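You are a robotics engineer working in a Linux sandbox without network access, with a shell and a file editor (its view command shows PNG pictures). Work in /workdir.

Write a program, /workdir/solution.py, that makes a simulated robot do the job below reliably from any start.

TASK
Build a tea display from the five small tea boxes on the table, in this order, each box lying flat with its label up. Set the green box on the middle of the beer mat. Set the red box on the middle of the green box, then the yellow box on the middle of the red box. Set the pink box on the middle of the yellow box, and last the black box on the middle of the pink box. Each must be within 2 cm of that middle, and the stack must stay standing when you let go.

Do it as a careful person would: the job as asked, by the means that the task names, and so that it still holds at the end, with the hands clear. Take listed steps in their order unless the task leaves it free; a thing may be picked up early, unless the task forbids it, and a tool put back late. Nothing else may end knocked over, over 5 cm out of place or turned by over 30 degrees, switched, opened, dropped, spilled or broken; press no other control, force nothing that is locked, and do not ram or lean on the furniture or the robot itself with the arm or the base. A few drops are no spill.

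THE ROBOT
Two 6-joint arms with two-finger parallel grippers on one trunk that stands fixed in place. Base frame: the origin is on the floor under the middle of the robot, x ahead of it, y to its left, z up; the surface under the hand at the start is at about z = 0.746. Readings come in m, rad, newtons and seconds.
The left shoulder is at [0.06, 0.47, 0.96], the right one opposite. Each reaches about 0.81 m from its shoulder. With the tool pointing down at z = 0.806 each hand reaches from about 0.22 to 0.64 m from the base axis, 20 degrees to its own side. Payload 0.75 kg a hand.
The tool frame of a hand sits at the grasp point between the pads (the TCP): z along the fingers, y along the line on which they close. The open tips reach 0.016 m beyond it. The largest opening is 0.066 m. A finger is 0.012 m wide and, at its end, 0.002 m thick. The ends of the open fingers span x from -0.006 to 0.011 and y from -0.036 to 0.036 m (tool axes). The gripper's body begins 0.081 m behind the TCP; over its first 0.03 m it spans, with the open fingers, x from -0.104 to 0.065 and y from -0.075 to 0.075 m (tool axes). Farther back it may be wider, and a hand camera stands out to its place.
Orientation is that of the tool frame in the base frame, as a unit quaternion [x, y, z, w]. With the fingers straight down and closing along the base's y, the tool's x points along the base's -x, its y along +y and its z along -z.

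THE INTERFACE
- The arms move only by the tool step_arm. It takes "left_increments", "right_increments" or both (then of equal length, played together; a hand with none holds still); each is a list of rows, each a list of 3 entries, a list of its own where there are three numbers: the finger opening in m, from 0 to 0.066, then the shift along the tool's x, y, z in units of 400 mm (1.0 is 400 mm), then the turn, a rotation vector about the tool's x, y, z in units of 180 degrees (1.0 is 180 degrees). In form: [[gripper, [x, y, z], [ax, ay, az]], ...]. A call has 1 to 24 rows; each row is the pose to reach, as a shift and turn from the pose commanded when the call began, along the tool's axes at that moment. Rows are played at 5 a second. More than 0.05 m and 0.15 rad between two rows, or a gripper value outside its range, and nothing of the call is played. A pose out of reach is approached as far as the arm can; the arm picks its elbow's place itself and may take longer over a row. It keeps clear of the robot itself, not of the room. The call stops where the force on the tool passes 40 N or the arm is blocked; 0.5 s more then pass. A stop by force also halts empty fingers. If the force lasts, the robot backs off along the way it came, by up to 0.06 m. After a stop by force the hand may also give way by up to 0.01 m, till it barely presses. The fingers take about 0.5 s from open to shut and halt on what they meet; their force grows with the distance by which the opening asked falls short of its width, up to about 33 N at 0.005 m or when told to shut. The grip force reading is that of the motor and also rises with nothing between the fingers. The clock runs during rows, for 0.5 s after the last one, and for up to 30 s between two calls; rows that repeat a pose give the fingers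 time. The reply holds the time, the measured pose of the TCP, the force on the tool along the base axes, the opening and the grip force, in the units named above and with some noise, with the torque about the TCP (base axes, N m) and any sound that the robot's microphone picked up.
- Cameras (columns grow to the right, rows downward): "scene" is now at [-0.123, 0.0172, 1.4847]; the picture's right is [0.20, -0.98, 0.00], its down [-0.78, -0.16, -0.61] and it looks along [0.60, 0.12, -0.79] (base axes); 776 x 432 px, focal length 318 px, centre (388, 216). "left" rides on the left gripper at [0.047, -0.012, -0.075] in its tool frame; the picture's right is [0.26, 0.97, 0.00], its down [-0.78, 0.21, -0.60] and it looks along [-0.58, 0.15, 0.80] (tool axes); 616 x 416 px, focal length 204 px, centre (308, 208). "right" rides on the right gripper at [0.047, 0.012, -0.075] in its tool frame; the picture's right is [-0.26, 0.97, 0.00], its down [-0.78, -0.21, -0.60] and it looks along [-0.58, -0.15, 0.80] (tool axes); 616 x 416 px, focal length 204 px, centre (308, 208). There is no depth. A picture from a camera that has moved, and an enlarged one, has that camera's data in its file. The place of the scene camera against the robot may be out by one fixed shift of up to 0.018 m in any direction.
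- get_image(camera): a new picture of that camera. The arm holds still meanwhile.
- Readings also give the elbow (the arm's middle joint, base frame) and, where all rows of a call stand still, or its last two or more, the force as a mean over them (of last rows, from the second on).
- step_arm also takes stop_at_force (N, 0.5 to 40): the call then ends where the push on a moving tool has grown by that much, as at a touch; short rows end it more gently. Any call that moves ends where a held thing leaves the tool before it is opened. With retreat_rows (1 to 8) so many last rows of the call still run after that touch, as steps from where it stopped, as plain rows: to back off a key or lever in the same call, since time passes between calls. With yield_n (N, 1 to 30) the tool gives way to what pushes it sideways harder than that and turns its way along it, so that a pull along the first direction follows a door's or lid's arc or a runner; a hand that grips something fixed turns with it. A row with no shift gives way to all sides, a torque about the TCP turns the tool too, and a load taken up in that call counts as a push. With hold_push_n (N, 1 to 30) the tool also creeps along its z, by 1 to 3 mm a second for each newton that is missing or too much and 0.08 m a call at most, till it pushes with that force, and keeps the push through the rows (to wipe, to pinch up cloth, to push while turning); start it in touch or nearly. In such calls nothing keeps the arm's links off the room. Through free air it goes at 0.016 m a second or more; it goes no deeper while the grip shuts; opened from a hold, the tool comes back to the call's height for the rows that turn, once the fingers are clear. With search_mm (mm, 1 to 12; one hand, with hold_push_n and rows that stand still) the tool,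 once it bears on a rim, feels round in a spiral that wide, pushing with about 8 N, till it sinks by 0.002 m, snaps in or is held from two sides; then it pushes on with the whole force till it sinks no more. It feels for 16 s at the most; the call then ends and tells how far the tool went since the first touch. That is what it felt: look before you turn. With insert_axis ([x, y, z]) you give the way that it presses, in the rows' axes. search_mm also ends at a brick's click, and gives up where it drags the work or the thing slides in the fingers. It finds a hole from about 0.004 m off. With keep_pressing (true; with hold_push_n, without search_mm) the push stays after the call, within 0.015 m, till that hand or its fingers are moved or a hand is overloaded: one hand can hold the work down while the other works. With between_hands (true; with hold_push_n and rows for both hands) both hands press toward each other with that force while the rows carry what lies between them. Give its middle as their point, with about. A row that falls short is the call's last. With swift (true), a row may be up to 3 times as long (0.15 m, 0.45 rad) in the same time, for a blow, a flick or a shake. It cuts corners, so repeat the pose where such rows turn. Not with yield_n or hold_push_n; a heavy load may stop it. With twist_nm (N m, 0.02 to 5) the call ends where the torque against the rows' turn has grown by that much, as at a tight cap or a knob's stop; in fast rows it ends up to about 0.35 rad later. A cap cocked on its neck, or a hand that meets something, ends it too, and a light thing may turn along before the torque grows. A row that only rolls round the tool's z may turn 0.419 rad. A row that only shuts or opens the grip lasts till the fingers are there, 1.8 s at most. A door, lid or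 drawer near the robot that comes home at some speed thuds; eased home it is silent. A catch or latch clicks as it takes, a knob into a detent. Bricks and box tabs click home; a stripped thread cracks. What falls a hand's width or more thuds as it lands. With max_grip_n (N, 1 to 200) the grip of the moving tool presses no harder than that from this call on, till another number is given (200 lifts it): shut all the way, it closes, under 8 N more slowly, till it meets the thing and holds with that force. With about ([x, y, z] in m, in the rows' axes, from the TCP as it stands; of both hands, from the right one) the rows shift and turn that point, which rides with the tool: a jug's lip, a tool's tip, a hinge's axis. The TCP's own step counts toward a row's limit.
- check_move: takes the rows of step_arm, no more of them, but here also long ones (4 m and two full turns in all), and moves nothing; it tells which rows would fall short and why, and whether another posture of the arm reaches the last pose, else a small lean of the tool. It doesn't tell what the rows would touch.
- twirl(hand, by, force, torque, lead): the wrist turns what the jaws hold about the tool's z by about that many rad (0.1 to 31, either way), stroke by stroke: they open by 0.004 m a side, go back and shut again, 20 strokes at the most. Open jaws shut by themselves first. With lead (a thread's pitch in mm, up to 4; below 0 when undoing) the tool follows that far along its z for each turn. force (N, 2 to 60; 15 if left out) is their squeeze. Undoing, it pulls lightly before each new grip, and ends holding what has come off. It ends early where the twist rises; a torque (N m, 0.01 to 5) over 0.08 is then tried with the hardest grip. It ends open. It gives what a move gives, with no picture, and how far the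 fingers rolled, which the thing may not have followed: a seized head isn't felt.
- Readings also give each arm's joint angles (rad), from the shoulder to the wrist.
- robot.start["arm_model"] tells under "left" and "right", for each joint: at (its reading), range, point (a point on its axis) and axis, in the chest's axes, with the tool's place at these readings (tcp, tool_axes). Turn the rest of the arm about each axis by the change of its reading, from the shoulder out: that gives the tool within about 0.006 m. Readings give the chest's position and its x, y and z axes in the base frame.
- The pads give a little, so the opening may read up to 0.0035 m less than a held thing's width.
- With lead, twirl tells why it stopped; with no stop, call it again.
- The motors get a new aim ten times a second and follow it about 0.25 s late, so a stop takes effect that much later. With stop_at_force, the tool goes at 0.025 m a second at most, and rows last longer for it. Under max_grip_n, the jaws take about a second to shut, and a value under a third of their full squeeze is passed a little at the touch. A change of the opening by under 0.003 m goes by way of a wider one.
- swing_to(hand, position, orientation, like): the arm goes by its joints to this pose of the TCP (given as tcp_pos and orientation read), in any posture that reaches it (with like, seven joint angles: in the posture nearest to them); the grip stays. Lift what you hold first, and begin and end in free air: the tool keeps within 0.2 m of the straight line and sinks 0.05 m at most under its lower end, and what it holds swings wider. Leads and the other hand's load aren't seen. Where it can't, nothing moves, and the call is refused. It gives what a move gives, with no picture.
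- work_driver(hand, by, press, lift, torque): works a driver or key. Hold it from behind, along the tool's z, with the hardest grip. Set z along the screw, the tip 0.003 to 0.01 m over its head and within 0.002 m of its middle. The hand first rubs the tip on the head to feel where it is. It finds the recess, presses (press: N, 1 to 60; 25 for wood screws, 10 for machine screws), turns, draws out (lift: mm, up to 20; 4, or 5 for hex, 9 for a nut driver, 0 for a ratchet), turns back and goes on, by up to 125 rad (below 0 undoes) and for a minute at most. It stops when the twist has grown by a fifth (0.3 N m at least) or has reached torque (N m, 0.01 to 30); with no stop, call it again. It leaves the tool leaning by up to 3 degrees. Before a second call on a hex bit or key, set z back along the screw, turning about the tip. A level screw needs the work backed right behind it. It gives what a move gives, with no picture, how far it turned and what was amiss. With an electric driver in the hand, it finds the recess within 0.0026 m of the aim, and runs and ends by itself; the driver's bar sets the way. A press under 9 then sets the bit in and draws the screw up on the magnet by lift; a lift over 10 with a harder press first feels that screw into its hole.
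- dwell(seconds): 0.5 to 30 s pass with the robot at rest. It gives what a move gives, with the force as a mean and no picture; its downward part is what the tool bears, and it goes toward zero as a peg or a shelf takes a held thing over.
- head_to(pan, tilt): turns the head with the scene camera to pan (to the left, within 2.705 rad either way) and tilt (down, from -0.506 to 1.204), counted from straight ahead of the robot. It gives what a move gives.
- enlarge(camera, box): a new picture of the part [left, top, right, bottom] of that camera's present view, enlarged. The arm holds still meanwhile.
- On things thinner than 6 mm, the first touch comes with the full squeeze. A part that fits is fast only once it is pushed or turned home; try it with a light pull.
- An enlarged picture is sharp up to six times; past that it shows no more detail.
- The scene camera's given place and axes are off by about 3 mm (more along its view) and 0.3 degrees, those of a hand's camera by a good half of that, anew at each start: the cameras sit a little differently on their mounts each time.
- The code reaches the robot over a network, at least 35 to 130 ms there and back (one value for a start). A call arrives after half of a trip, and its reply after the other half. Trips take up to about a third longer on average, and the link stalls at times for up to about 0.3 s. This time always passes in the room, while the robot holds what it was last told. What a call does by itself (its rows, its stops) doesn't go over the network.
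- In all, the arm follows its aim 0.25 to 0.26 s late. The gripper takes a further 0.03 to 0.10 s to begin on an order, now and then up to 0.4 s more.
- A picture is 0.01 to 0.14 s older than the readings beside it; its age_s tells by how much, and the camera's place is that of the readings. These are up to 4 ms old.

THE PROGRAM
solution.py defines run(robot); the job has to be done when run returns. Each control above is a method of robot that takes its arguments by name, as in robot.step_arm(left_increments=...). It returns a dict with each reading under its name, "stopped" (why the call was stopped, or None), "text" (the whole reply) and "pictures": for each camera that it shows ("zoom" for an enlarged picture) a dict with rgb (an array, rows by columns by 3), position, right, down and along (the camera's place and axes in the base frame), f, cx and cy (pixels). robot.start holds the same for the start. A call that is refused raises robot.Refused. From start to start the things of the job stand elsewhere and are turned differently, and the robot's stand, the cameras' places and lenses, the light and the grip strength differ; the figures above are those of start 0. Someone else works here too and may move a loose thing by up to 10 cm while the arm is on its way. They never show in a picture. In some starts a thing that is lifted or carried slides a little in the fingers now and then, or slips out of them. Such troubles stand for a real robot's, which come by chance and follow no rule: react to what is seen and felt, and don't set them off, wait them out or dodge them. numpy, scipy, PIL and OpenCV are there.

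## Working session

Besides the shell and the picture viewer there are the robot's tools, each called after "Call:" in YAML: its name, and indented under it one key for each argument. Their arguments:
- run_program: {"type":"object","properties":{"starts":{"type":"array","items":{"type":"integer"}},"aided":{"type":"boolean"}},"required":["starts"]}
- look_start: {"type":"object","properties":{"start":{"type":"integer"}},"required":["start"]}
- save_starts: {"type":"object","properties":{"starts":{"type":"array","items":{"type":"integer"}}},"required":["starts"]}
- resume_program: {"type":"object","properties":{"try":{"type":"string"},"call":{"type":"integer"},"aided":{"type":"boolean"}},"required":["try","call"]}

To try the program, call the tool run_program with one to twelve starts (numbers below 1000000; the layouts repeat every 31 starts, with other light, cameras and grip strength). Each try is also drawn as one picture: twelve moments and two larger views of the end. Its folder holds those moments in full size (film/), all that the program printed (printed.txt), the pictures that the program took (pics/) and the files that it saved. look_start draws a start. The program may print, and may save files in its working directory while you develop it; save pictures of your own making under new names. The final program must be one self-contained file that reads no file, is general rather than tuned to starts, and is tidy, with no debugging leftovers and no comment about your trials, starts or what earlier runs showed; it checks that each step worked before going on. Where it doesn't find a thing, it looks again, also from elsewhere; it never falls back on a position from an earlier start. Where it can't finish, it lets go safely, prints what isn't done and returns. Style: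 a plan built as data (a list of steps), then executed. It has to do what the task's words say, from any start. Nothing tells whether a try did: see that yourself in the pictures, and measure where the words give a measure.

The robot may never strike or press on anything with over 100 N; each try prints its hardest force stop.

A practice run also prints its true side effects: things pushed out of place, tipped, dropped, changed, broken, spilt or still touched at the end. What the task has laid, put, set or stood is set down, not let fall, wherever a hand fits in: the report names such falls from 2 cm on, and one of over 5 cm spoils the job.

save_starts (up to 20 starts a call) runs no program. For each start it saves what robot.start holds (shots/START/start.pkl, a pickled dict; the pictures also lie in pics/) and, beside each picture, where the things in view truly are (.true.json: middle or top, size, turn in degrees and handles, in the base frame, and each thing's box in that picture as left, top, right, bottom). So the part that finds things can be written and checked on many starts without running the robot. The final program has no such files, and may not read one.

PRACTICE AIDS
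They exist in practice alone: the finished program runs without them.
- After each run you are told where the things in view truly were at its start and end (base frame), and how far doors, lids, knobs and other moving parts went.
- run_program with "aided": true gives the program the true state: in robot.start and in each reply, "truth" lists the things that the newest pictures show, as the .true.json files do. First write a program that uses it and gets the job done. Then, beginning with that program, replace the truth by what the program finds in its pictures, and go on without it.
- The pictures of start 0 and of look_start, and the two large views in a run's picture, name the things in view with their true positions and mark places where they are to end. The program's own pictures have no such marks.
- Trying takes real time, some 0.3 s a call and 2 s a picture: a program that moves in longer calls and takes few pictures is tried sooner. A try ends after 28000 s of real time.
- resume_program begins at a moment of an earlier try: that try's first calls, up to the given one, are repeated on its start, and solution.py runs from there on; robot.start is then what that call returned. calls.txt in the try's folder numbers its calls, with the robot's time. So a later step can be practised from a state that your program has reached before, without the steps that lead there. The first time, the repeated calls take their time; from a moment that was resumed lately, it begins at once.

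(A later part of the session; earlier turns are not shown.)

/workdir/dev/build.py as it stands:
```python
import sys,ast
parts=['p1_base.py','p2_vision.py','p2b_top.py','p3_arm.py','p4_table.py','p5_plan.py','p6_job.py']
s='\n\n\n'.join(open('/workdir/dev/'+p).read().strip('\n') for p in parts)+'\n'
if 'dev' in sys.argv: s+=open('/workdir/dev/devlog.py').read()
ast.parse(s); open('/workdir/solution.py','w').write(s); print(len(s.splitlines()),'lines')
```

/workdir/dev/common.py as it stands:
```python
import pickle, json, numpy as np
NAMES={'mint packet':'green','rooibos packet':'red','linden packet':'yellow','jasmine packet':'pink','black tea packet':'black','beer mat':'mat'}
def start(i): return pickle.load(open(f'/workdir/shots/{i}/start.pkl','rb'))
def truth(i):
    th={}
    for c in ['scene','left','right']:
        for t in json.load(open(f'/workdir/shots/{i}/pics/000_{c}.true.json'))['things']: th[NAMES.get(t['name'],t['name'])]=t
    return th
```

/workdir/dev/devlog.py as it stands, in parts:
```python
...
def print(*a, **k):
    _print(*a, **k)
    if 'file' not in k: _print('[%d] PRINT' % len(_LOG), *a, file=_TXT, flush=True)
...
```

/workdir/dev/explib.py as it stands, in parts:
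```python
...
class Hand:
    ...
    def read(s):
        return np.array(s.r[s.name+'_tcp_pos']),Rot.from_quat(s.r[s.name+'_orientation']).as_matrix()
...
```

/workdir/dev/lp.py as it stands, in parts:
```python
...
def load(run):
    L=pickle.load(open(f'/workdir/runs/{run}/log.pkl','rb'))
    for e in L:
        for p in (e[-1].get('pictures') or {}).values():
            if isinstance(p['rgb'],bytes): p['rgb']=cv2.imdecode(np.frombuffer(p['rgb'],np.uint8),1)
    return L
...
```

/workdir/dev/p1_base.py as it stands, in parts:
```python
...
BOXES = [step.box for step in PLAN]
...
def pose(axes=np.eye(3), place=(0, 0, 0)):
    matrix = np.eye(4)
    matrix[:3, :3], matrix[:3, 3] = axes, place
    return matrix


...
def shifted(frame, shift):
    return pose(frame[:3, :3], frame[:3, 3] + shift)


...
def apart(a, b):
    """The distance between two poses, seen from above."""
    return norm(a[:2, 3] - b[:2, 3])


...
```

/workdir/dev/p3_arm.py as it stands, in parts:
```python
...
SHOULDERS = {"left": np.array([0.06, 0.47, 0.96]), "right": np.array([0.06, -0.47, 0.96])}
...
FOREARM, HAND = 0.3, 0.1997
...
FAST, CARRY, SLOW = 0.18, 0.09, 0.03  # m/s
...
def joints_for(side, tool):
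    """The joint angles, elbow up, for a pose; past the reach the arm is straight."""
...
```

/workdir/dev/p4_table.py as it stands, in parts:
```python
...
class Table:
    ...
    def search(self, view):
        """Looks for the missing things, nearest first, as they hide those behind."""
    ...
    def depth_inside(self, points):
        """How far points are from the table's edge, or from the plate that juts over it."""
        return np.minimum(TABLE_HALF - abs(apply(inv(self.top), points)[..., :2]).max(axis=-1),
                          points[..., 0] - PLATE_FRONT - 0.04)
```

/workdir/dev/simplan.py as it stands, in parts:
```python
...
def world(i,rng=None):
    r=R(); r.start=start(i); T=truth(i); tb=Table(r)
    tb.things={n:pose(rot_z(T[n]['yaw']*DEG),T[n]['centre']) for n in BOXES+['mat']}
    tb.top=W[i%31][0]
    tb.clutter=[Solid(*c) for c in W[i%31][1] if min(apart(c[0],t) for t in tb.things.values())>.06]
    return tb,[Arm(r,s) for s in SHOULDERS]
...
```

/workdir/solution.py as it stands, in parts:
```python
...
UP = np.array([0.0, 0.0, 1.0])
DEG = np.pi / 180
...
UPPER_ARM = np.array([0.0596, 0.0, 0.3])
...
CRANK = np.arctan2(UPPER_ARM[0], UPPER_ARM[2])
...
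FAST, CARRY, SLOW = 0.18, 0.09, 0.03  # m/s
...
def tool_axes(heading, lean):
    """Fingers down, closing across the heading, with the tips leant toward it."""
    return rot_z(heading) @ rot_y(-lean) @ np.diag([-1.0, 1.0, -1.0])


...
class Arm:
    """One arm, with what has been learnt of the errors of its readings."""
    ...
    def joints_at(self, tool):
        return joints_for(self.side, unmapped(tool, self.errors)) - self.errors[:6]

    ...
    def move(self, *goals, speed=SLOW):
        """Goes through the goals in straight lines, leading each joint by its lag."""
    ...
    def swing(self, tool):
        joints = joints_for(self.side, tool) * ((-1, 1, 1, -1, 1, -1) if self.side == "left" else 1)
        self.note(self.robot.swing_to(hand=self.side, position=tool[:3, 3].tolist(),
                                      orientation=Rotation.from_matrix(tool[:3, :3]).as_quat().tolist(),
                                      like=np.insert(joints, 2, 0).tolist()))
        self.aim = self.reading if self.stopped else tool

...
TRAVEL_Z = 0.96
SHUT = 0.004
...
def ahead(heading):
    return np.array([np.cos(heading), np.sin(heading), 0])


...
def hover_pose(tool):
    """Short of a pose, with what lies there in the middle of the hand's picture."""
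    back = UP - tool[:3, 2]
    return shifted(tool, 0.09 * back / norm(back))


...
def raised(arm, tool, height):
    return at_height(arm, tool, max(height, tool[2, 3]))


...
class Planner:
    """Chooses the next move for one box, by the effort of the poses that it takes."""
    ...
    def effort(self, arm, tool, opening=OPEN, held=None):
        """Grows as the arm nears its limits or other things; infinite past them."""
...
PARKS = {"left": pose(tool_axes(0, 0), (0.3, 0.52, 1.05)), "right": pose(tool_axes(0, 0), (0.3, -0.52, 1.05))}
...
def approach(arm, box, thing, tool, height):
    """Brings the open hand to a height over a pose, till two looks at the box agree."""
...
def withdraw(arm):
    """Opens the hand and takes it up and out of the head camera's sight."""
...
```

Call:
run_program:
  starts: [21,22,23,24,25,26,27,28,29,30,0,1]
  aided: true

```text
start 21: the program ran to its end; ended at 283 s after 170 calls; force stops 0; side effects: none; picture: runs/021_start21/film.png
truly, at the start (base frame, m): mint packet middle [0.584, -0.164, 0.76], turned -102.0 degrees; beer mat middle [0.6, 0.116, 0.747], turned -179.0 degrees; rooibos packet middle [0.51, 0.25, 0.76], turned -16.0 degrees; linden packet middle [0.465, 0.053, 0.76], turned -54.0 degrees; jasmine packet middle [0.437, 0.153, 0.76], turned 171.0 degrees; black tea packet middle [0.326, 0.098, 0.76], turned -127.0 degrees
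truly, at the end (base frame, m): mint packet middle [0.598, 0.118, 0.762], turned 58.0 degrees; beer mat middle [0.601, 0.115, 0.747], turned -179.0 degrees; rooibos packet middle [0.598, 0.118, 0.79], turned 58.0 degrees; linden packet middle [0.597, 0.118, 0.818], turned -121.0 degrees; jasmine packet middle [0.597, 0.118, 0.846], turned -122.0 degrees; black tea packet middle [0.595, 0.12, 0.874], turned -121.0 degrees
Trying again, as pink is not where it was.
The display stands.

start 22: the program ran to its end; ended at 245 s after 148 calls; force stops 0; side effects: none; picture: runs/021_start22/film.png
truly, at the start (base frame, m): mint packet middle [0.547, -0.062, 0.76], turned -152.0 degrees; beer mat middle [0.638, 0.077, 0.747], turned -113.0 degrees; rooibos packet middle [0.609, 0.287, 0.76], turned -158.0 degrees; linden packet middle [0.421, -0.157, 0.76], turned -14.0 degrees; jasmine packet middle [0.363, 0.293, 0.76], turned -176.0 degrees; black tea packet middle [0.38, 0.132, 0.76], turned 101.0 degrees
truly, at the end (base frame, m): mint packet middle [0.637, 0.078, 0.762], turned -153.0 degrees; beer mat middle [0.64, 0.076, 0.747], turned -114.0 degrees; rooibos packet middle [0.639, 0.076, 0.79], turned -123.0 degrees; linden packet middle [0.64, 0.076, 0.818], turned 57.0 degrees; jasmine packet middle [0.64, 0.074, 0.846], turned -123.0 degrees; black tea packet middle [0.639, 0.073, 0.874], turned 56.0 degrees
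Trying again, as black is not where it was.
The display stands.

start 23: the program ran to its end; ended at 231 s after 141 calls; force stops 0; side effects: none; picture: runs/021_start23/film.png
truly, at the start (base frame, m): mint packet middle [0.694, -0.282, 0.76], turned 86.0 degrees; beer mat middle [0.6, -0.038, 0.747], turned -155.0 degrees; rooibos packet middle [0.557, 0.095, 0.76], turned -26.0 degrees; linden packet middle [0.489, -0.318, 0.76], turned 56.0 degrees; jasmine packet middle [0.436, -0.089, 0.76], turned -24.0 degrees; black tea packet middle [0.431, -0.179, 0.76], turned 89.0 degrees
truly, at the end (base frame, m): mint packet middle [0.599, -0.04, 0.762], turned 128.0 degrees; beer mat middle [0.601, -0.037, 0.747], turned -155.0 degrees; rooibos packet middle [0.601, -0.037, 0.79], turned -52.0 degrees; linden packet middle [0.602, -0.036, 0.818], turned 127.0 degrees; jasmine packet middle [0.603, -0.035, 0.846], turned -52.0 degrees; black tea packet middle [0.603, -0.035, 0.874], turned 128.0 degrees
The display stands.

start 24: the program ran to its end; ended at 225 s after 142 calls; force stops 0; side effects: none; picture: runs/021_start24/film.png
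truly, at the start (base frame, m): mint packet middle [0.555, -0.042, 0.76], turned -90.0 degrees; beer mat middle [0.594, 0.129, 0.747], turned -171.0 degrees; rooibos packet middle [0.657, 0.247, 0.76], turned 25.0 degrees; linden packet middle [0.347, -0.024, 0.76], turned 91.0 degrees; jasmine packet middle [0.449, 0.312, 0.76], turned -76.0 degrees; black tea packet middle [0.419, 0.108, 0.76], turned 109.0 degrees
truly, at the end (base frame, m): mint packet middle [0.593, 0.126, 0.762], turned -123.0 degrees; beer mat middle [0.597, 0.128, 0.747], turned -171.0 degrees; rooibos packet middle [0.593, 0.126, 0.79], turned 30.0 degrees; linden packet middle [0.595, 0.126, 0.818], turned 59.0 degrees; jasmine packet middle [0.595, 0.124, 0.846], turned -150.0 degrees; black tea packet middle [0.595, 0.124, 0.874], turned 58.0 degrees
The display stands.

start 25: the program ran to its end; ended at 246 s after 148 calls; force stops 0; side effects: none; picture: runs/021_start25/film.png
truly, at the start (base frame, m): mint packet middle [0.64, -0.1, 0.76], turned 23.0 degrees; beer mat middle [0.604, 0.101, 0.747], turned -40.0 degrees; rooibos packet middle [0.475, 0.348, 0.76], turned -82.0 degrees; linden packet middle [0.385, -0.128, 0.76], turned 5.0 degrees; jasmine packet middle [0.444, 0.127, 0.76], turned 105.0 degrees; black tea packet middle [0.332, 0.13, 0.76], turned 119.0 degrees; table menu middle [0.82, 0.245, 0.816], turned -90.0 degrees; salt cellar middle [0.84, 0.125, 0.785], turned 90.0 degrees; pepper pot middle [0.84, 0.075, 0.785], turned 90.0 degrees
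truly, at the end (base frame, m): mint packet middle [0.603, 0.101, 0.762], turned 57.0 degrees; beer mat middle [0.606, 0.1, 0.747], turned -40.0 degrees; rooibos packet middle [0.604, 0.099, 0.79], turned -123.0 degrees; linden packet middle [0.605, 0.097, 0.818], turned 29.0 degrees; jasmine packet middle [0.604, 0.099, 0.846], turned 57.0 degrees; black tea packet middle [0.605, 0.099, 0.874], turned 57.0 degrees
Trying again, as black is not where it was.
The display stands.

start 26: the program ran to its end; ended at 230 s after 141 calls; force stops 0; side effects: none; picture: runs/021_start26/film.png
truly, at the start (base frame, m): mint packet middle [0.69, -0.203, 0.76], turned -139.0 degrees; beer mat middle [0.495, -0.015, 0.747], turned -121.0 degrees; rooibos packet middle [0.491, 0.125, 0.76], turned 48.0 degrees; linden packet middle [0.372, -0.132, 0.76], turned 53.0 degrees; jasmine packet middle [0.516, 0.23, 0.76], turned -93.0 degrees; black tea packet middle [0.327, 0.033, 0.76], turned 16.0 degrees
truly, at the end (base frame, m): mint packet middle [0.495, -0.016, 0.762], turned -45.0 degrees; beer mat middle [0.497, -0.014, 0.747], turned -121.0 degrees; rooibos packet middle [0.492, -0.018, 0.79], turned 43.0 degrees; linden packet middle [0.492, -0.018, 0.818], turned 71.0 degrees; jasmine packet middle [0.492, -0.019, 0.846], turned -137.0 degrees; black tea packet middle [0.494, -0.019, 0.874], turned -44.0 degrees
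The display stands.

start 27: the program ran to its end; ended at 229 s after 137 calls; force stops 0; side effects: none; picture: runs/021_start27/film.png
truly, at the start (base frame, m): mint packet middle [0.491, -0.001, 0.76], turned 114.0 degrees; beer mat middle [0.509, 0.194, 0.747], turned -147.0 degrees; rooibos packet middle [0.545, 0.313, 0.76], turned -91.0 degrees; linden packet middle [0.395, -0.151, 0.76], turned 20.0 degrees; jasmine packet middle [0.263, 0.303, 0.76], turned 3.0 degrees; black tea packet middle [0.251, 0.053, 0.76], turned 74.0 degrees; table menu middle [0.696, 0.24, 0.816], turned -90.0 degrees; salt cellar middle [0.716, 0.12, 0.785], turned 90.0 degrees; pepper pot middle [0.716, 0.07, 0.785], turned 90.0 degrees
truly, at the end (base frame, m): mint packet middle [0.506, 0.196, 0.762], turned 88.0 degrees; beer mat middle [0.509, 0.194, 0.747], turned -147.0 degrees; rooibos packet middle [0.507, 0.194, 0.79], turned -121.0 degrees; linden packet middle [0.51, 0.194, 0.818], turned 2.0 degrees; jasmine packet middle [0.51, 0.194, 0.846], turned 59.0 degrees; black tea packet middle [0.509, 0.194, 0.874], turned 59.0 degrees
The display stands.

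start 28: the program ran to its end; ended at 202 s after 121 calls; force stops 0; side effects: none; picture: runs/021_start28/film.png
truly, at the start (base frame, m): mint packet middle [0.672, -0.147, 0.76], turned 143.0 degrees; beer mat middle [0.504, -0.014, 0.747], turned 63.0 degrees; rooibos packet middle [0.646, 0.176, 0.76], turned 31.0 degrees; linden packet middle [0.362, -0.103, 0.76], turned 143.0 degrees; jasmine packet middle [0.351, 0.247, 0.76], turned -148.0 degrees; black tea packet middle [0.336, 0.153, 0.76], turned -84.0 degrees
truly, at the end (base frame, m): mint packet middle [0.504, -0.02, 0.762], turned 164.0 degrees; beer mat middle [0.505, -0.014, 0.747], turned 63.0 degrees; rooibos packet middle [0.504, -0.017, 0.79], turned 13.0 degrees; linden packet middle [0.504, -0.017, 0.818], turned 135.0 degrees; jasmine packet middle [0.503, -0.017, 0.846], turned -138.0 degrees; black tea packet middle [0.503, -0.016, 0.874], turned -138.0 degrees
The display stands.

start 29: the program ran to its end; ended at 262 s after 161 calls; force stops 0; side effects: none; picture: runs/021_start29/film.png
truly, at the start (base frame, m): mint packet middle [0.489, -0.215, 0.76], turned -13.0 degrees; beer mat middle [0.605, 0.101, 0.747], turned -102.0 degrees; rooibos packet middle [0.609, 0.241, 0.76], turned 88.0 degrees; linden packet middle [0.384, -0.12, 0.76], turned -179.0 degrees; jasmine packet middle [0.45, 0.292, 0.76], turned 142.0 degrees; black tea packet middle [0.364, -0.031, 0.76], turned 74.0 degrees; table menu middle [0.794, 0.14, 0.816], turned -90.0 degrees
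truly, at the end (base frame, m): mint packet middle [0.606, 0.1, 0.762], turned 29.0 degrees; beer mat middle [0.606, 0.1, 0.747], turned -102.0 degrees; rooibos packet middle [0.607, 0.099, 0.79], turned 56.0 degrees; linden packet middle [0.606, 0.098, 0.818], turned -124.0 degrees; jasmine packet middle [0.606, 0.099, 0.846], turned 56.0 degrees; black tea packet middle [0.605, 0.099, 0.874], turned 56.0 degrees
The display stands.

start 30: the program ran to its end; ended at 276 s after 153 calls; force stops 0; side effects: none; picture: runs/021_start30/film.png
truly, at the start (base frame, m): mint packet middle [0.503, -0.261, 0.76], turned -11.0 degrees; beer mat middle [0.48, -0.15, 0.747], turned 90.0 degrees; rooibos packet middle [0.578, -0.051, 0.76], turned -166.0 degrees; linden packet middle [0.252, -0.294, 0.76], turned -162.0 degrees; jasmine packet middle [0.391, 0.057, 0.76], turned -175.0 degrees; black tea packet middle [0.391, -0.193, 0.76], turned 21.0 degrees
truly, at the end (base frame, m): mint packet middle [0.48, -0.151, 0.762], turned -55.0 degrees; beer mat middle [0.482, -0.149, 0.747], turned 90.0 degrees; rooibos packet middle [0.481, -0.15, 0.79], turned 126.0 degrees; linden packet middle [0.481, -0.149, 0.818], turned 126.0 degrees; jasmine packet middle [0.482, -0.148, 0.846], turned 127.0 degrees; black tea packet middle [0.476, -0.148, 0.874], turned -82.0 degrees
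Trying again, as red is not where it was.
The display stands.

start 0: the program ran to its end; ended at 275 s after 163 calls; force stops 0; side effects: none; picture: runs/021_start0/film.png
truly, at the start (base frame, m): mint packet middle [0.621, -0.241, 0.76], turned 29.0 degrees; beer mat middle [0.623, -0.12, 0.747], turned -24.0 degrees; rooibos packet middle [0.499, -0.085, 0.76], turned -122.0 degrees; linden packet middle [0.515, -0.282, 0.76], turned -31.0 degrees; jasmine packet middle [0.52, 0.077, 0.76], turned -130.0 degrees; black tea packet middle [0.402, -0.079, 0.76], turned -164.0 degrees
truly, at the end (base frame, m): mint packet middle [0.623, -0.119, 0.762], turned 121.0 degrees; beer mat middle [0.626, -0.118, 0.747], turned -23.0 degrees; rooibos packet middle [0.625, -0.118, 0.79], turned -60.0 degrees; linden packet middle [0.626, -0.118, 0.818], turned -60.0 degrees; jasmine packet middle [0.626, -0.119, 0.846], turned 120.0 degrees; black tea packet middle [0.626, -0.118, 0.874], turned 121.0 degrees
The display stands.

start 1: the program ran to its end; ended at 282 s after 170 calls; force stops 0; side effects: none; picture: runs/021_start1/film.png
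truly, at the start (base frame, m): mint packet middle [0.618, -0.085, 0.76], turned 86.0 degrees; beer mat middle [0.464, 0.193, 0.747], turned -87.0 degrees; rooibos packet middle [0.589, 0.205, 0.76], turned 22.0 degrees; linden packet middle [0.456, -0.064, 0.76], turned 173.0 degrees; jasmine packet middle [0.345, 0.243, 0.76], turned 52.0 degrees; black tea packet middle [0.326, 0.091, 0.76], turned -63.0 degrees; table menu middle [0.82, 0.294, 0.816], turned -90.0 degrees
truly, at the end (base frame, m): mint packet middle [0.465, 0.192, 0.762], turned 114.0 degrees; beer mat middle [0.466, 0.192, 0.747], turned -87.0 degrees; rooibos packet middle [0.463, 0.191, 0.79], turned 113.0 degrees; linden packet middle [0.463, 0.191, 0.818], turned -95.0 degrees; jasmine packet middle [0.465, 0.192, 0.846], turned 56.0 degrees; black tea packet middle [0.464, 0.192, 0.874], turned -123.0 degrees
Trying again, as red is not where it was.
The display stands.
```

```bash
cd /workdir/dev; grep -hE "STUCK|Error" s[2-7].txt | sed 's/([0-9.,]*)//g'; cat s[2-7].txt | wc -l; cat > dist.py <<'E'
import re,glob,sys,numpy as np
S=np.array([[.06,.47],[.06,-.47]])
for f in sorted(glob.glob('../runs/*/dev.txt')):
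    last=None; moved=None; arm=None
    for l in open(f):
        if 'SURVEY' in l:
            cur={m[0]:np.array([float(x) for x in m[1:]]) for m in re.findall(r'(\w\w\w) \(([-\d.]+) ([-\d.]+) ([-\d.]+)\) yaw ([-\d.]+)',l)}
            if last:
                for n in cur:
                    if n in last and np.linalg.norm(cur[n][:2]-last[n][:2])>.02 and (n!=moved or tr):
                        d=cur[n]-last[n]; print(f.split('/')[2],n,'target',moved,arm,last[n][:2].round(2),'d',d[:3].round(3),'len %.3f'%np.linalg.norm(d[:2]),'dyaw %.0f'%((d[3]+90)%180-90),'r %.2f->%.2f'%tuple(np.linalg.norm(S-p[:2],axis=1).min() for p in (last[n],cur[n])))
            last=cur; tr=False
        m=re.search(r'(SLIDE|CARRY) (\w\w\w)\w* (\w+)',l)
        if m: moved=m[2]; arm=m[3]
        if 'PRINT' in l: tr=True
E
python3 dist.py
```

```text
11 3.8/3.8 ~green STUCK green[ 0.64 -0.02]r=0.739[0.6  0.08]
13 10.8/11.4 g:Cr45 ~red STUCK red[0.64 0.  ]r=0.744[0.45 0.12]
18 6.8/6.8 ~green STUCK green[ 0.74 -0.08]r=0.779[0.6  0.06]
25 7.6/7.6 ~green STUCK green[ 0.66 -0.02]r=0.747[0.6 0.1]
5 1.4/2.3 g:Sr16/33 g:Cl45 ~red STUCK red[0.73 0.16]r=0.740[0.65 0.1 ]
10 8.6/9.6 g:Cl45 ~red STUCK red[0.78 0.3 ]r=0.740[0.63 0.17]
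26 10.7/10.7 ~green STUCK green[ 0.73 -0.16]r=0.739[ 0.5  -0.02]
2 11.2/13.0 g:Sr4/24 g:Cr38 ~red STUCK red[0.65 0.03]r=0.738[ 0.6  -0.05]
17 11.4/16.9 b:Sl10/39 g:Cl15 r:Sr3/12 r:Cr30 ~yellow STUCK yellow[0.79 0.28]r=0.751[0.5  0.05]
13 16.9/17.9 g:Cr45 ~red STUCK red[ 0.64 -0.02]r=0.736[0.45 0.12]
28 16.3/16.3 ~green STUCK green[ 0.72 -0.08]r=0.762[ 0.5  -0.01]
5 1.3/2.5 g:Sr16/33 g:Cl45 ~red STUCK red[0.7  0.18]r=0.706[0.65 0.1 ]
25 8.0/8.0 ~green STUCK green[ 0.66 -0.01]r=0.760[0.6 0.1]
26 8.6/8.6 ~green STUCK green[ 0.74 -0.15]r=0.752[ 0.5  -0.02]
186
007_start0 gre target gre right [ 0.62 -0.3 ] d [ 0.051 -0.001  0.   ] len 0.051 dyaw 0 r 0.59->0.64
008_start6 red target red left [0.65 0.25] d [-0.082  0.039  0.   ] len 0.091 dyaw -7 r 0.63->0.54
012_start11 gre target gre right [ 0.66 -0.08] d [0.08  0.001 0.   ] len 0.080 dyaw 2 r 0.71->0.78
012_start13 gre target gre right [ 0.64 -0.08] d [-0.06  -0.027  0.   ] len 0.065 dyaw 1 r 0.70->0.64
012_start19 pin target pin left [0.35 0.13] d [-0.015 -0.08   0.   ] len 0.081 dyaw -5 r 0.45->0.50
016_start9 mat target None None [0.48 0.16] d [-0.033  0.002  0.   ] len 0.033 dyaw -1 r 0.52->0.49
021_start1 red target red left [0.6  0.21] d [ 0.053 -0.042  0.   ] len 0.068 dyaw 1 r 0.60->0.67
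021_start21 pin target pin left [0.45 0.15] d [-0.064  0.057  0.   ] len 0.086 dyaw 1 r 0.50->0.41
021_start22 bla target bla left [0.39 0.14] d [-0.045  0.058  0.   ] len 0.074 dyaw 9 r 0.47->0.39
021_start25 bla target bla left [0.35 0.13] d [0.046 0.038 0.   ] len 0.059 dyaw -2 r 0.45->0.45
021_start30 red target red right [ 0.59 -0.05] d [ 0.077 -0.044  0.   ] len 0.088 dyaw 2 r 0.68->0.72
```

```bash
cd /workdir/dev; cat exp4.py; grep -vE "  move|sight|SURVEY|TRUTH" ../runs/016_start9/dev.txt | cut -c1-170 | head -40; cat ../runs/016_start9/printed.txt | head -30
```

```text
def _run(robot):
    arms, table = [Arm(robot, side) for side in SHOULDERS], Table(robot)
    for arm in arms: arm.swing(PARKS[arm.side])
    table.survey(); arm=arms[0]; box='green'
    home=table.things[box][:3,3].copy()
    def tr(): return np.array(TRUTH[box]['centre'][:2])
    def stroke(lean,depth,opening,roll,shift,tag):
        thing=table.things[box]; h=bearing(thing[:3,3]-SHOULDERS[arm.side])
        axes=tool_axes(h,lean*DEG)@rot_z(roll*DEG)
        tip=np.array([.008,0,.016])
        if opening==OPEN: tip[1]=.033*(1 if axes[2,1]>=0 else -1)
        start=pose(axes,thing[:3,3]+BOX_HALF[2]*UP-axes@tip)
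        approach(arm,box,thing,start,0.015)
        if opening!=OPEN: arm.set_fingers(opening)
        arm.settle(shifted(start,.005*UP),.003)
        arm.move(shifted(start,-depth*UP)); p0=tr(); t0=arm.tool[:3,3]; out=[]
        n=3 if tag else 1
        for k in range(1,n+1):
            arm.move(shifted(start,-depth*UP+shift*k/n))
            out.append('%.0f/%.0f z%.1f'%(1e3*norm(tr()-p0),1e3*norm((arm.tool[:3,3]-t0)[:2]),1e3*(arm.tool[2,3]-start[2,3])))
        if tag: print(lean,depth,opening,roll,out)
        table.things[box]=shifted(thing,np.append(tr()-p0,0))
        withdraw(arm); table.survey()
    for v in [(39,.005,SHUT,0),(46,.005,SHUT,0),(46,.012,SHUT,0),(52,.005,SHUT,0),(52,.012,SHUT,0),(52,.006,OPEN,15),(52,.006,OPEN,0),(52,.006,SHUT,30),(57,.006,OPEN,-15),(52,.006,0.0,0)]:
        out=table.things[box][:3,3]-SHOULDERS[arm.side]; out[2]=0
        try:
            stroke(*v,-.03*out/norm(out),True)
            back=home-table.things[box][:3,3]
            if norm(back)>.012: stroke(26,.005,SHUT,0,back,False)
        except Trouble as t:
            print(v,t); withdraw(arm); table.survey()
[19] PRINT 39 0.005 0.004 0 ['5/8 z2.0', '13/20 z1.8', '21/30 z1.8']
[51] PRINT 46 0.005 0.004 0 ['0/10 z1.6', '1/20 z1.8', '1/31 z1.8']
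[69] PRINT 46 0.012 0.004 0 ['0/7 z1.9', '0/20 z1.9', '0/29 z1.5']
[87] STOPPED step_arm stopped in row 3 (left hand): the force on the tool passed its limit at 45 N (the readings are from after the stop); the commanded pose is now the m
[87] PRINT (52, 0.005, 0.004, 0) the left arm was stopped: stopped in row 3 (left hand): the force on the tool passed its limit at 45 N (the readings are from after the s
[110] PRINT 52 0.012 0.004 0 ['0/12 z5.4', '0/22 z1.8', '0/31 z1.4']
[141] PRINT 52 0.006 0.066 15 ['0/9 z2.3', '0/21 z1.8', '0/31 z2.1']
[157] PRINT 52 0.006 0.066 0 ['0/9 z3.1', '0/20 z3.0', '0/32 z2.9']
[178] PRINT 52 0.006 0.004 30 ['0/21 z1.3', '1/13 z4.7', '1/33 z3.8']
[195] PRINT 57 0.006 0.066 -15 ['0/9 z0.7', '0/19 z0.7', '0/30 z0.8']
[212] PRINT 52 0.006 0.0 0 ['0/8 z1.2', '0/19 z0.6', '0/29 z0.4']
39 0.005 0.004 0 ['5/8 z2.0', '13/20 z1.8', '21/30 z1.8']
46 0.005 0.004 0 ['0/10 z1.6', '1/20 z1.8', '1/31 z1.8']
46 0.012 0.004 0 ['0/7 z1.9', '0/20 z1.9', '0/29 z1.5']
(52, 0.005, 0.004, 0) the left arm was stopped: stopped in row 3 (left hand): the force on the tool passed its limit at 45 N (the readings are from after the stop); the commanded pose is now the measured one
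52 0.012 0.004 0 ['0/12 z5.4', '0/22 z1.8', '0/31 z1.4']
52 0.006 0.066 15 ['0/9 z2.3', '0/21 z1.8', '0/31 z2.1']
52 0.006 0.066 0 ['0/9 z3.1', '0/20 z3.0', '0/32 z2.9']
52 0.006 0.004 30 ['0/21 z1.3', '1/13 z4.7', '1/33 z3.8']
57 0.006 0.066 -15 ['0/9 z0.7', '0/19 z0.7', '0/30 z0.8']
52 0.006 0.0 0 ['0/8 z1.2', '0/19 z0.6', '0/29 z0.4']
```

```bash
cd /workdir/dev; python3 - <<'E'
s=open('exp4.py').read()
s=s.replace("tip=np.array([.008,0,.016])","tip=np.array([.008,0,.016]) if abs(roll)<90 else np.array([-.006,0,.016])")
s=s.replace("        approach(arm,box,thing,start,0.015)","        if tag: arm.swing(raised(arm,hover_pose(start),TRAVEL_Z+.02)); print('joints',np.round(arm.joints_at(start),2),'effort',Planner(table,arms,box,table.things).effort(arm,start,SHUT))\n        approach(arm,box,thing,start,0.015)")
a=s.index("[(39,.005"); b=s.index(":\n",a)
s=s[:a]+"[(44,.005,SHUT,155),(50,.005,SHUT,155),(50,.005,SHUT,-155),(54,.005,SHUT,135),(54,.005,SHUT,-135),(56,.005,SHUT,115),(52,.005,SHUT,95)]"+s[b:]
open('exp6.py','w').write(s)
E
python3 build.py dev; cat exp6.py >> ../solution.py; python3 -c "
from common import *
print([j['range'] for j in start(0)['arm_model']['left']['joints']] if isinstance(start(0)['arm_model']['left'],dict) and 'joints' in start(0)['arm_model']['left'] else start(0)['arm_model']['left'])"
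```

```text
1310 lines
{'at': [0.94824, 0.49882, 0.0, 1.08734, -0.00017, 1.5708, 0.94632], 'range': [[-3.05433, 3.05433], [-1.81514, 1.22173], [0.0, 0.0], [0.03491, 3.10669], [-3.05433, 3.05433], [-1.8326, 2.19911], [-3.05433, 3.05433]], 'point': [[0.06, 0.47, -0.048], [0.06, 0.47, 0.0], [0.06, 0.47, 0.0], [0.1742, 0.3109, 0.2349], [0.2908, 0.1485, 0.2319], [0.3491, 0.0672, 0.2303], [0.3482, 0.0685, 0.1256]], 'axis': [[0.0, 0.0, -1.0], [0.8124, 0.5831, 0.0], [0.0, 0.0, 0.0], [0.8124, 0.5831, 0.0], [-0.583, 0.8123, 0.0154], [0.8124, 0.5831, 0.0002], [0.0088, -0.0126, 0.9999]], 'slides': [False, False, False, False, False, False, False], 'tcp': [0.3474, 0.0697, 0.0306], 'tool_axes': [[-1.0, 0.001, 0.008], [0.0011, 0.9999, 0.0126], [-0.008, 0.0126, -0.9999]]}
```

Call:
run_program:
  starts: [9]
  aided: true

```text
start 9: the program ran to its end; ended at 431 s after 221 calls; force stops 1, the hardest at 40 N; side effects: mint packet tipped; beer mat was pushed out of place; picture: runs/022_start9/film.png
truly, at the start (base frame, m): mint packet middle [0.591, 0.084, 0.76], turned -91.0 degrees; beer mat middle [0.467, 0.163, 0.747], turned 60.0 degrees; rooibos packet middle [0.613, 0.311, 0.76], turned 154.0 degrees; linden packet middle [0.359, -0.04, 0.76], turned 32.0 degrees; jasmine packet middle [0.428, 0.372, 0.76], turned 86.0 degrees; black tea packet middle [0.256, 0.216, 0.76], turned 51.0 degrees
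truly, at the end (base frame, m): mint packet middle [0.605, 0.186, 0.781], turned -90.0 degrees; beer mat middle [0.527, 0.231, 0.747], turned 41.0 degrees; rooibos packet middle [0.613, 0.311, 0.76], turned 154.0 degrees; linden packet middle [0.359, -0.04, 0.76], turned 32.0 degrees; jasmine packet middle [0.428, 0.372, 0.76], turned 86.0 degrees; black tea packet middle [0.256, 0.216, 0.76], turned 51.0 degrees
joints [-0.62  0.91  1.23 -0.01  0.23  2.72] effort inf
44 0.005 0.004 155 ['6/9 z-0.5', '11/19 z-0.6', '16/29 z-0.6']
joints [-0.64  0.87  1.4  -0.52  0.01 -2.98] effort inf
50 0.005 0.004 155 ['0/4 z-3.4', '0/23 z-0.2', '1/29 z-0.3']
joints [-0.65  0.87  1.4   1.58  0.03  2.07] effort inf
50 0.005 0.004 -155 ['0/11 z-2.8', '0/19 z-3.4', '1/29 z-3.8']
joints [-0.63  0.87  1.45 -3.03  0.13 -0.81] effort inf
54 0.005 0.004 135 ['0/7 z1.1', '1/20 z0.8', '1/30 z0.7']
joints [-0.66  0.89  1.43  3.07  0.1   0.92] effort inf
54 0.005 0.004 -135 ['0/21 z-18.6', '22/75 z-15.4', '24/86 z1.0']
joints [-0.65  0.88  1.48  3.13  0.18 -1.06] effort inf
(56, 0.005, 0.004, 115) the left arm was stopped: stopped in row 24 (left hand): the force on the tool passed its limit at 40 N (the readings are from after the stop); the commanded pose is now the measured one
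joints [-0.65  0.89  1.42  2.99  0.06 -1.27] effort inf
52 0.005 0.004 95 ['98/89 z7.3', '97/73 z5.2', '102/34 z0.9']
(52, 0.005, 0.004, 95) green is not where it was
```

```bash
cd /workdir/dev; python3 build.py; cat > ph.py <<'E'
import pickle,glob,numpy as np
for f in ('p1_base.py','p2_vision.py','p2b_top.py','p3_arm.py'): exec(open(f).read())
rows=[]
for f in sorted(glob.glob('../runs/0[012]*/log.pkl')):
    if not f.split('/')[2][:3] in ('008','012','021'): continue
    L=pickle.load(open(f,'rb')); last={}
    for name,kw,r in L:
        for s in ('left','right'):
            if s+'_tcp_pos' not in r: continue
            T=pose(Rotation.from_quat(r[s+'_orientation']).as_matrix(),r[s+'_tcp_pos']); j=joints_for(s,T)
            if name=='step_arm' and s+'_increments' in kw and s in last and j[2]<1.0:
                w=T[:3,3]-HAND*T[:3,2]-SHOULDERS[s]; F=np.array(r[s+'_wrist_force'])
                rows.append((j[2],norm(F),F@w/norm(w),*(j-last[s])[1:3],bool(r['stopped'])))
            last[s]=j
R=np.array(rows); print(len(R))
for a,b in ((.5,.7),(.7,.75),(.75,.8),(.8,.85),(.85,.9),(.9,1)):
    for nm,m in (('sh+ el-',(R[:,3]>0)&(R[:,4]<0)),('sh+ el+',(R[:,3]>0)&(R[:,4]>0)),('sh- el-',(R[:,3]<0)&(R[:,4]<0)),('sh- el+',(R[:,3]<0)&(R[:,4]>0))):
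        k=m&(R[:,0]>=a)&(R[:,0]<b)
        if k.any(): print(a,b,nm,k.sum(),'|F| med %.0f max %.0f'%(np.median(R[k,1]),R[k,1].max()),'radial med %.0f'%np.median(R[k,2]),'stops',R[k,5].sum())
E
python3 ph.py
```

```text
1222 lines
654
0.7 0.75 sh+ el- 6 |F| med 23 max 35 radial med -22 stops 0.0
0.7 0.75 sh+ el+ 3 |F| med 22 max 24 radial med -21 stops 0.0
0.7 0.75 sh- el+ 2 |F| med 16 max 22 radial med 12 stops 0.0
0.75 0.8 sh+ el- 16 |F| med 26 max 33 radial med -25 stops 0.0
0.75 0.8 sh+ el+ 2 |F| med 7 max 7 radial med 2 stops 0.0
0.75 0.8 sh- el- 5 |F| med 9 max 11 radial med 3 stops 0.0
0.75 0.8 sh- el+ 3 |F| med 24 max 31 radial med 23 stops 0.0
0.8 0.85 sh+ el- 21 |F| med 17 max 34 radial med -16 stops 0.0
0.8 0.85 sh+ el+ 15 |F| med 10 max 33 radial med -1 stops 0.0
0.8 0.85 sh- el- 3 |F| med 9 max 12 radial med -2 stops 0.0
0.8 0.85 sh- el+ 4 |F| med 35 max 38 radial med 34 stops 0.0
0.85 0.9 sh+ el- 50 |F| med 26 max 33 radial med -26 stops 0.0
0.85 0.9 sh+ el+ 25 |F| med 9 max 27 radial med 4 stops 0.0
0.85 0.9 sh- el- 57 |F| med 9 max 23 radial med -4 stops 0.0
0.85 0.9 sh- el+ 20 |F| med 16 max 34 radial med 14 stops 0.0
0.9 1 sh+ el- 190 |F| med 23 max 34 radial med -22 stops 0.0
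0.9 1 sh+ el+ 117 |F| med 8 max 31 radial med 3 stops 0.0
0.9 1 sh- el- 65 |F| med 9 max 27 radial med -4 stops 0.0
0.9 1 sh- el+ 50 |F| med 23 max 35 radial med 19 stops 0.0
```

```bash
cd /workdir/dev; cat > exp7.py <<'E'

def _run(robot):
    arms = [Arm(robot, side) for side in SHOULDERS]
    for arm in arms: arm.swing(PARKS[arm.side])
    for arm,h in zip(arms,(-.7,.7)):
        def at(elbow,z):
            ax=tool_axes(h,36*DEG); L=np.sqrt(norm(UPPER_ARM)**2+.09+2*.3*norm(UPPER_ARM)*np.cos(elbow-CRANK))
            wz=z-HAND*ax[2,2]-.96
            return pose(ax,SHOULDERS[arm.side]+np.sqrt(L*L-wz*wz)*ahead(h)+wz*UP+HAND*ax[:,2])
        arm.move(at(1.3,.95),speed=FAST); arm.move(at(1.2,.83),speed=CARRY); out=[]
        for e,z in [(1,.83),(.8,.83),(.7,.83),(.6,.83),(.5,.83),(.4,.83),(.4,.815),(.5,.815),(.6,.815),(.7,.815),(.8,.815),(1,.815)]:
            try: arm.move(at(e,z)); s=''
            except Trouble as t: s='STOP'
            out.append('%.2f:%d%s(%s)'%(joints_for(arm.side,arm.reading)[2],norm(robot.last[arm.side+'_wrist_force']),s,'%.0f'%(1e3*norm((arm.tool-at(e,z))[:3,3]))))
        print(' '.join(out)); withdraw(arm)
E
python3 build.py dev; cat exp7.py >> ../solution.py
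```

```text
1310 lines
```

Call:
run_program:
  starts: [9,3,26,12,16]
  aided: true

```text
start 9: the program ran to its end; ended at 58 s after 36 calls; force stops 4, the hardest at 40 N; side effects: none; picture: runs/023_start9/film.png
truly, at the start (base frame, m): mint packet middle [0.591, 0.084, 0.76], turned -91.0 degrees; beer mat middle [0.467, 0.163, 0.747], turned 60.0 degrees; rooibos packet middle [0.613, 0.311, 0.76], turned 154.0 degrees; linden packet middle [0.359, -0.04, 0.76], turned 32.0 degrees; jasmine packet middle [0.428, 0.372, 0.76], turned 86.0 degrees; black tea packet middle [0.256, 0.216, 0.76], turned 51.0 degrees
truly, at the end (base frame, m): mint packet middle [0.591, 0.084, 0.76], turned -91.0 degrees; beer mat middle [0.467, 0.163, 0.747], turned 60.0 degrees; rooibos packet middle [0.613, 0.311, 0.76], turned 154.0 degrees; linden packet middle [0.359, -0.04, 0.76], turned 32.0 degrees; jasmine packet middle [0.428, 0.372, 0.76], turned 86.0 degrees; black tea packet middle [0.256, 0.216, 0.76], turned 51.0 degrees
1.00:25(2) 0.80:29(1) 0.70:33(2) 0.61:34(1) 0.48:33(1) 0.42:30(2) 0.45:19(3) 0.51:33(1) 0.60:39(1) 0.69:36(2) 0.80:35(1) 1.01:29(2)
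0.99:27(2) 0.81:32(1) 0.71:35(2) 0.60:35(1) 0.51:36(1) 0.39:32(1) 0.45:9(4) 0.48:7STOP(4) 0.52:36STOP(6) 0.61:35STOP(13) 0.65:34STOP(23) 0.98:28(9)

start 3: the program ran to its end; ended at 65 s after 36 calls; force stops 7, the hardest at 40 N; side effects: none; picture: runs/023_start3/film.png
truly, at the start (base frame, m): mint packet middle [0.516, -0.306, 0.76], turned -152.0 degrees; beer mat middle [0.525, -0.021, 0.747], turned -63.0 degrees; rooibos packet middle [0.653, 0.175, 0.76], turned -173.0 degrees; linden packet middle [0.388, -0.157, 0.76], turned -109.0 degrees; jasmine packet middle [0.407, 0.224, 0.76], turned 121.0 degrees; black tea packet middle [0.318, 0.057, 0.76], turned 23.0 degrees; table menu middle [0.786, 0.09, 0.816], turned -90.0 degrees
truly, at the end (base frame, m): mint packet middle [0.516, -0.306, 0.76], turned -152.0 degrees; beer mat middle [0.525, -0.021, 0.747], turned -63.0 degrees; rooibos packet middle [0.653, 0.175, 0.76], turned -173.0 degrees; linden packet middle [0.388, -0.157, 0.76], turned -109.0 degrees; jasmine packet middle [0.407, 0.224, 0.76], turned 121.0 degrees; black tea packet middle [0.318, 0.057, 0.76], turned 23.0 degrees
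1.01:25(1) 0.79:29(2) 0.70:30(1) 0.59:31(1) 0.51:33(1) 0.44:23STOP(5) 0.41:17STOP(40) 0.50:32(22) 0.61:9(19) 0.69:38(22) 0.80:21(20) 1.00:30(20)
0.99:29(3) 0.80:34(6) 0.70:37(5) 0.59:37(7) 0.50:38(6) 0.45:6STOP(9) 0.44:18STOP(28) 0.50:6(1) 0.57:37STOP(12) 0.63:37STOP(16) 0.66:35STOP(31) 1.00:22(12)

start 26: the program ran to its end; ended at 59 s after 36 calls; force stops 5, the hardest at 40 N; side effects: none; picture: runs/023_start26/film.png
truly, at the start (base frame, m): mint packet middle [0.69, -0.203, 0.76], turned -139.0 degrees; beer mat middle [0.495, -0.015, 0.747], turned -121.0 degrees; rooibos packet middle [0.491, 0.125, 0.76], turned 48.0 degrees; linden packet middle [0.372, -0.132, 0.76], turned 53.0 degrees; jasmine packet middle [0.516, 0.23, 0.76], turned -93.0 degrees; black tea packet middle [0.327, 0.033, 0.76], turned 16.0 degrees
truly, at the end (base frame, m): mint packet middle [0.69, -0.203, 0.76], turned -139.0 degrees; beer mat middle [0.495, -0.015, 0.747], turned -121.0 degrees; rooibos packet middle [0.491, 0.125, 0.76], turned 48.0 degrees; linden packet middle [0.372, -0.132, 0.76], turned 53.0 degrees; jasmine packet middle [0.516, 0.23, 0.76], turned -93.0 degrees; black tea packet middle [0.327, 0.033, 0.76], turned 16.0 degrees
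1.00:27(2) 0.82:31(3) 0.68:35(2) 0.59:35(1) 0.51:37(1) 0.42:33(1) 0.42:10(7) 0.50:16STOP(4) 0.58:36STOP(16) 0.62:36STOP(27) 0.64:36STOP(40) 0.99:31(12)
1.00:25(4) 0.79:22(2) 0.70:33(4) 0.59:23(4) 0.48:34(3) 0.40:29(3) 0.44:13(8) 0.50:40(2) 0.59:27STOP(1) 0.70:38(19) 0.81:8(20) 1.01:18(19)

start 12: the program ran to its end; ended at 64 s after 36 calls; force stops 2, the hardest at 40 N; side effects: none; picture: runs/023_start12/film.png
truly, at the start (base frame, m): mint packet middle [0.604, -0.06, 0.76], turned 57.0 degrees; beer mat middle [0.629, 0.125, 0.747], turned -24.0 degrees; rooibos packet middle [0.469, 0.221, 0.76], turned 111.0 degrees; linden packet middle [0.405, -0.05, 0.76], turned -6.0 degrees; jasmine packet middle [0.332, 0.249, 0.76], turned 42.0 degrees; black tea packet middle [0.395, 0.051, 0.76], turned 54.0 degrees; table menu middle [0.77, 0.274, 0.816], turned -90.0 degrees
truly, at the end (base frame, m): mint packet middle [0.604, -0.06, 0.76], turned 57.0 degrees; beer mat middle [0.629, 0.125, 0.747], turned -24.0 degrees; rooibos packet middle [0.469, 0.221, 0.76], turned 111.0 degrees; linden packet middle [0.405, -0.05, 0.76], turned -6.0 degrees; jasmine packet middle [0.332, 0.249, 0.76], turned 42.0 degrees; black tea packet middle [0.395, 0.051, 0.76], turned 54.0 degrees
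1.00:25(1) 0.80:30(0) 0.71:32(1) 0.59:33(1) 0.49:33(1) 0.39:10STOP(22) 0.40:5STOP(37) 0.56:4(11) 0.65:21(16) 0.74:37(12) 0.83:33(11) 1.02:30(12)
1.00:25(1) 0.81:30(1) 0.70:28(1) 0.60:35(2) 0.51:33(1) 0.44:30(1) 0.43:11(7) 0.51:39(13) 0.61:40(2) 0.70:37(3) 0.80:35(1) 1.01:30(0)

start 16: the program ran to its end; ended at 60 s after 36 calls; force stops 6, the hardest at 40 N; side effects: none; picture: runs/023_start16/film.png
truly, at the start (base frame, m): mint packet middle [0.651, -0.184, 0.76], turned -5.0 degrees; beer mat middle [0.555, -0.008, 0.747], turned 96.0 degrees; rooibos packet middle [0.591, 0.203, 0.76], turned 105.0 degrees; linden packet middle [0.369, -0.128, 0.76], turned -5.0 degrees; jasmine packet middle [0.528, 0.097, 0.76], turned -80.0 degrees; black tea packet middle [0.386, -0.021, 0.76], turned 166.0 degrees
truly, at the end (base frame, m): mint packet middle [0.651, -0.184, 0.76], turned -5.0 degrees; beer mat middle [0.555, -0.008, 0.747], turned 96.0 degrees; rooibos packet middle [0.591, 0.203, 0.76], turned 105.0 degrees; linden packet middle [0.369, -0.128, 0.76], turned -5.0 degrees; jasmine packet middle [0.528, 0.097, 0.76], turned -80.0 degrees; black tea packet middle [0.386, -0.021, 0.76], turned 166.0 degrees
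1.00:26(1) 0.83:30(3) 0.67:33(1) 0.60:9(1) 0.49:25(2) 0.42:18STOP(23) 0.42:15STOP(43) 0.48:22(14) 0.62:36(10) 0.71:37(18) 0.80:32(20) 1.00:30(19)
0.99:28(5) 0.79:33(7) 0.71:33(7) 0.60:37(2) 0.51:37(3) 0.40:31(0) 0.44:9(1) 0.48:36STOP(1) 0.56:37STOP(3) 0.63:35STOP(11) 0.70:34STOP(18) 0.99:32(12)
```

```bash
cd /workdir/dev; python3 build.py; cat > rd.py <<'E'
from simplan import *
rng=np.random.default_rng(0); Rr=[]; other=[]
for i in range(31):
    tb,arms=world(i)
    for b in BOXES:
        n=0
        while n<100:
            c=shifted(tb.things[b],rng.uniform(.05,.1)*ahead(rng.uniform(0,7)))
            if tb.depth_inside(c[:3,3])>0.035 and min(apart(c,t) for m,t in tb.things.items() if m!=b and (m=='mat' or BOXES.index(m)>BOXES.index(b)))>.09:
                n+=1; rs=sorted(norm((c[:3,3]-S)[:2]) for S in SHOULDERS.values()); Rr.append(rs+[BOXES.index(b)])
Rr=np.array(Rr)
for t in (.71,.727,.735,.745,.755,.765,.775,.79): print(t,'%.3f'%(Rr[:,0]>t).mean(), 'other<.80: %.2f'%(Rr[Rr[:,0]>t,1]<.8).mean())
E
python3 rd.py; grep -E "STOPPED" ../runs/023_start3/dev.txt | cut -c1-420 | head -4; grep "  move" ../runs/023_start3/dev.txt | sed -n '7,14p;19,24p' | cut -c1-190
```

```text
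1222 lines
0.71 0.082 other<.80: 0.28
0.727 0.057 other<.80: 0.24
0.735 0.046 other<.80: 0.21
0.745 0.032 other<.80: 0.16
0.755 0.020 other<.80: 0.13
0.765 0.011 other<.80: 0.11
0.775 0.005 other<.80: 0.09
0.79 0.001 other<.80: 0.00
[11] STOPPED step_arm stopped in row 2 (left hand): the force on the tool passed its limit at 40 N (the readings are from after the stop); the commanded pose is now the measured one
[12] STOPPED step_arm stopped in row 5 (left hand): the force on the tool passed its limit at 40 N (the readings are from after the stop); the commanded pose is now the measured one
[28] STOPPED step_arm stopped in row 3 (right hand): the force on the tool passed its limit at 40 N (the readings are from after the stop); the commanded pose is now the measured one
[29] STOPPED step_arm stopped in row 5 (right hand): the force on the tool passed its limit at 40 N (the readings are from after the stop); the commanded pose is now the measured one
[10]   move l t 17.1 [0.607 0.009 0.83 ] err mm [ 0.4 -0.3 -0.6] deg [0.4 0.  0.1] dz 0.3 elbow 0.51 lag [  5   1  24 -14  -8  14] F [-25  22   2] w 0.0659
[11]   move l t 18.2 [0.61  0.007 0.83 ] err mm [-2.6 -0.5 -3.8] deg [-0.2 -0.5 -0. ] dz 4.6 elbow 0.44 lag [0 0 0 0 0 0] F [ 18 -15  -1] w 0.0659
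[12]   move l t 20.0 [0.611 0.006 0.815] err mm [-28.7   0.3 -28. ] deg [ 0.1 -3.2 -0. ] dz 39.5 elbow 0.41 lag [0 0 0 0 0 0] F [ 13 -11   0] w 0.0659
[13]   move l t 22.3 [0.608 0.009 0.815] err mm [-16.   -0.6 -14.7] deg [ 0.1 -1.8 -0.1] dz 21.3 elbow 0.50 lag [  3 -19  -1  -4   4   2] F [-24  21   2] w 0.0659
[14]   move l t 24.1 [0.604 0.012 0.815] err mm [-14.    0.2 -13. ] deg [-0.2 -1.7  0. ] dz 18.8 elbow 0.61 lag [ 2 25  5  3 -2 -2] F [ 4 -4 -8] w 0.0659
[15]   move l t 25.7 [0.598 0.017 0.815] err mm [-17.1  -0.3 -13.9] deg [ 0.1 -2.1 -0.1] dz 21.3 elbow 0.69 lag [-3 29 -4 -1  2 -2] F [ 28 -25  -6] w 0.0659
[16]   move l t 27.6 [0.592 0.022 0.815] err mm [-15.    1.  -13.6] deg [ 0.1 -1.8 -0.2] dz 19.8 elbow 0.80 lag [-1 24 -1 -5  0  5] F [ 15 -14  -7] w 0.0659
[17]   move l t 29.6 [0.576 0.035 0.815] err mm [-15.5   0.2 -13.3] deg [-0.3 -1.8  0. ] dz 19.9 elbow 1.00 lag [ 2 25 -4  4  5 -4] F [ 23 -19  -6] w 0.0659
[23]   move r t 43.2 [ 0.576 -0.036  0.83 ] err mm [-1.  -1.8  1.5] deg [-0.3  0.   0.4] dz -0.6 elbow 0.99 lag [-2 18  4 11  8 -6] F [-23 -18   2] w 0.0661
[24]   move r t 44.8 [ 0.592 -0.022  0.83 ] err mm [ 3.9 -2.5  4. ] deg [-0.1  0.5  0.4] dz -5.5 elbow 0.80 lag [-8 19  5 17  5 -8] F [-26 -23   2] w 0.0661
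[25]   move r t 46.0 [ 0.598 -0.017  0.83 ] err mm [3.4 0.9 3.8] deg [0.  0.3 0.3] dz -5.1 elbow 0.70 lag [-7 17 10 16 -2  0] F [-28 -24   1] w 0.0661
[26]   move r t 47.3 [ 0.603 -0.013  0.83 ] err mm [ 4.4 -1.9  4.5] deg [-0.3  0.6  0.5] dz -6.2 elbow 0.59 lag [-2 23  0 10  6 -2] F [-29 -24   2] w 0.0661
[27]   move r t 48.5 [ 0.607 -0.009  0.83 ] err mm [ 4.1 -1.7  4.6] deg [-0.1  0.4  0.2] dz -6.1 elbow 0.50 lag [-7 21  6 14  1 -5] F [-29 -25   2] w 0.0661
[28]   move r t 49.6 [ 0.61  -0.007  0.83 ] err mm [-5.1 -0.7 -6.8] deg [-0.  -0.8  0.3] dz 8.5 elbow 0.45 lag [0 0 0 0 0 0] F [4 4 4] w 0.0661
```

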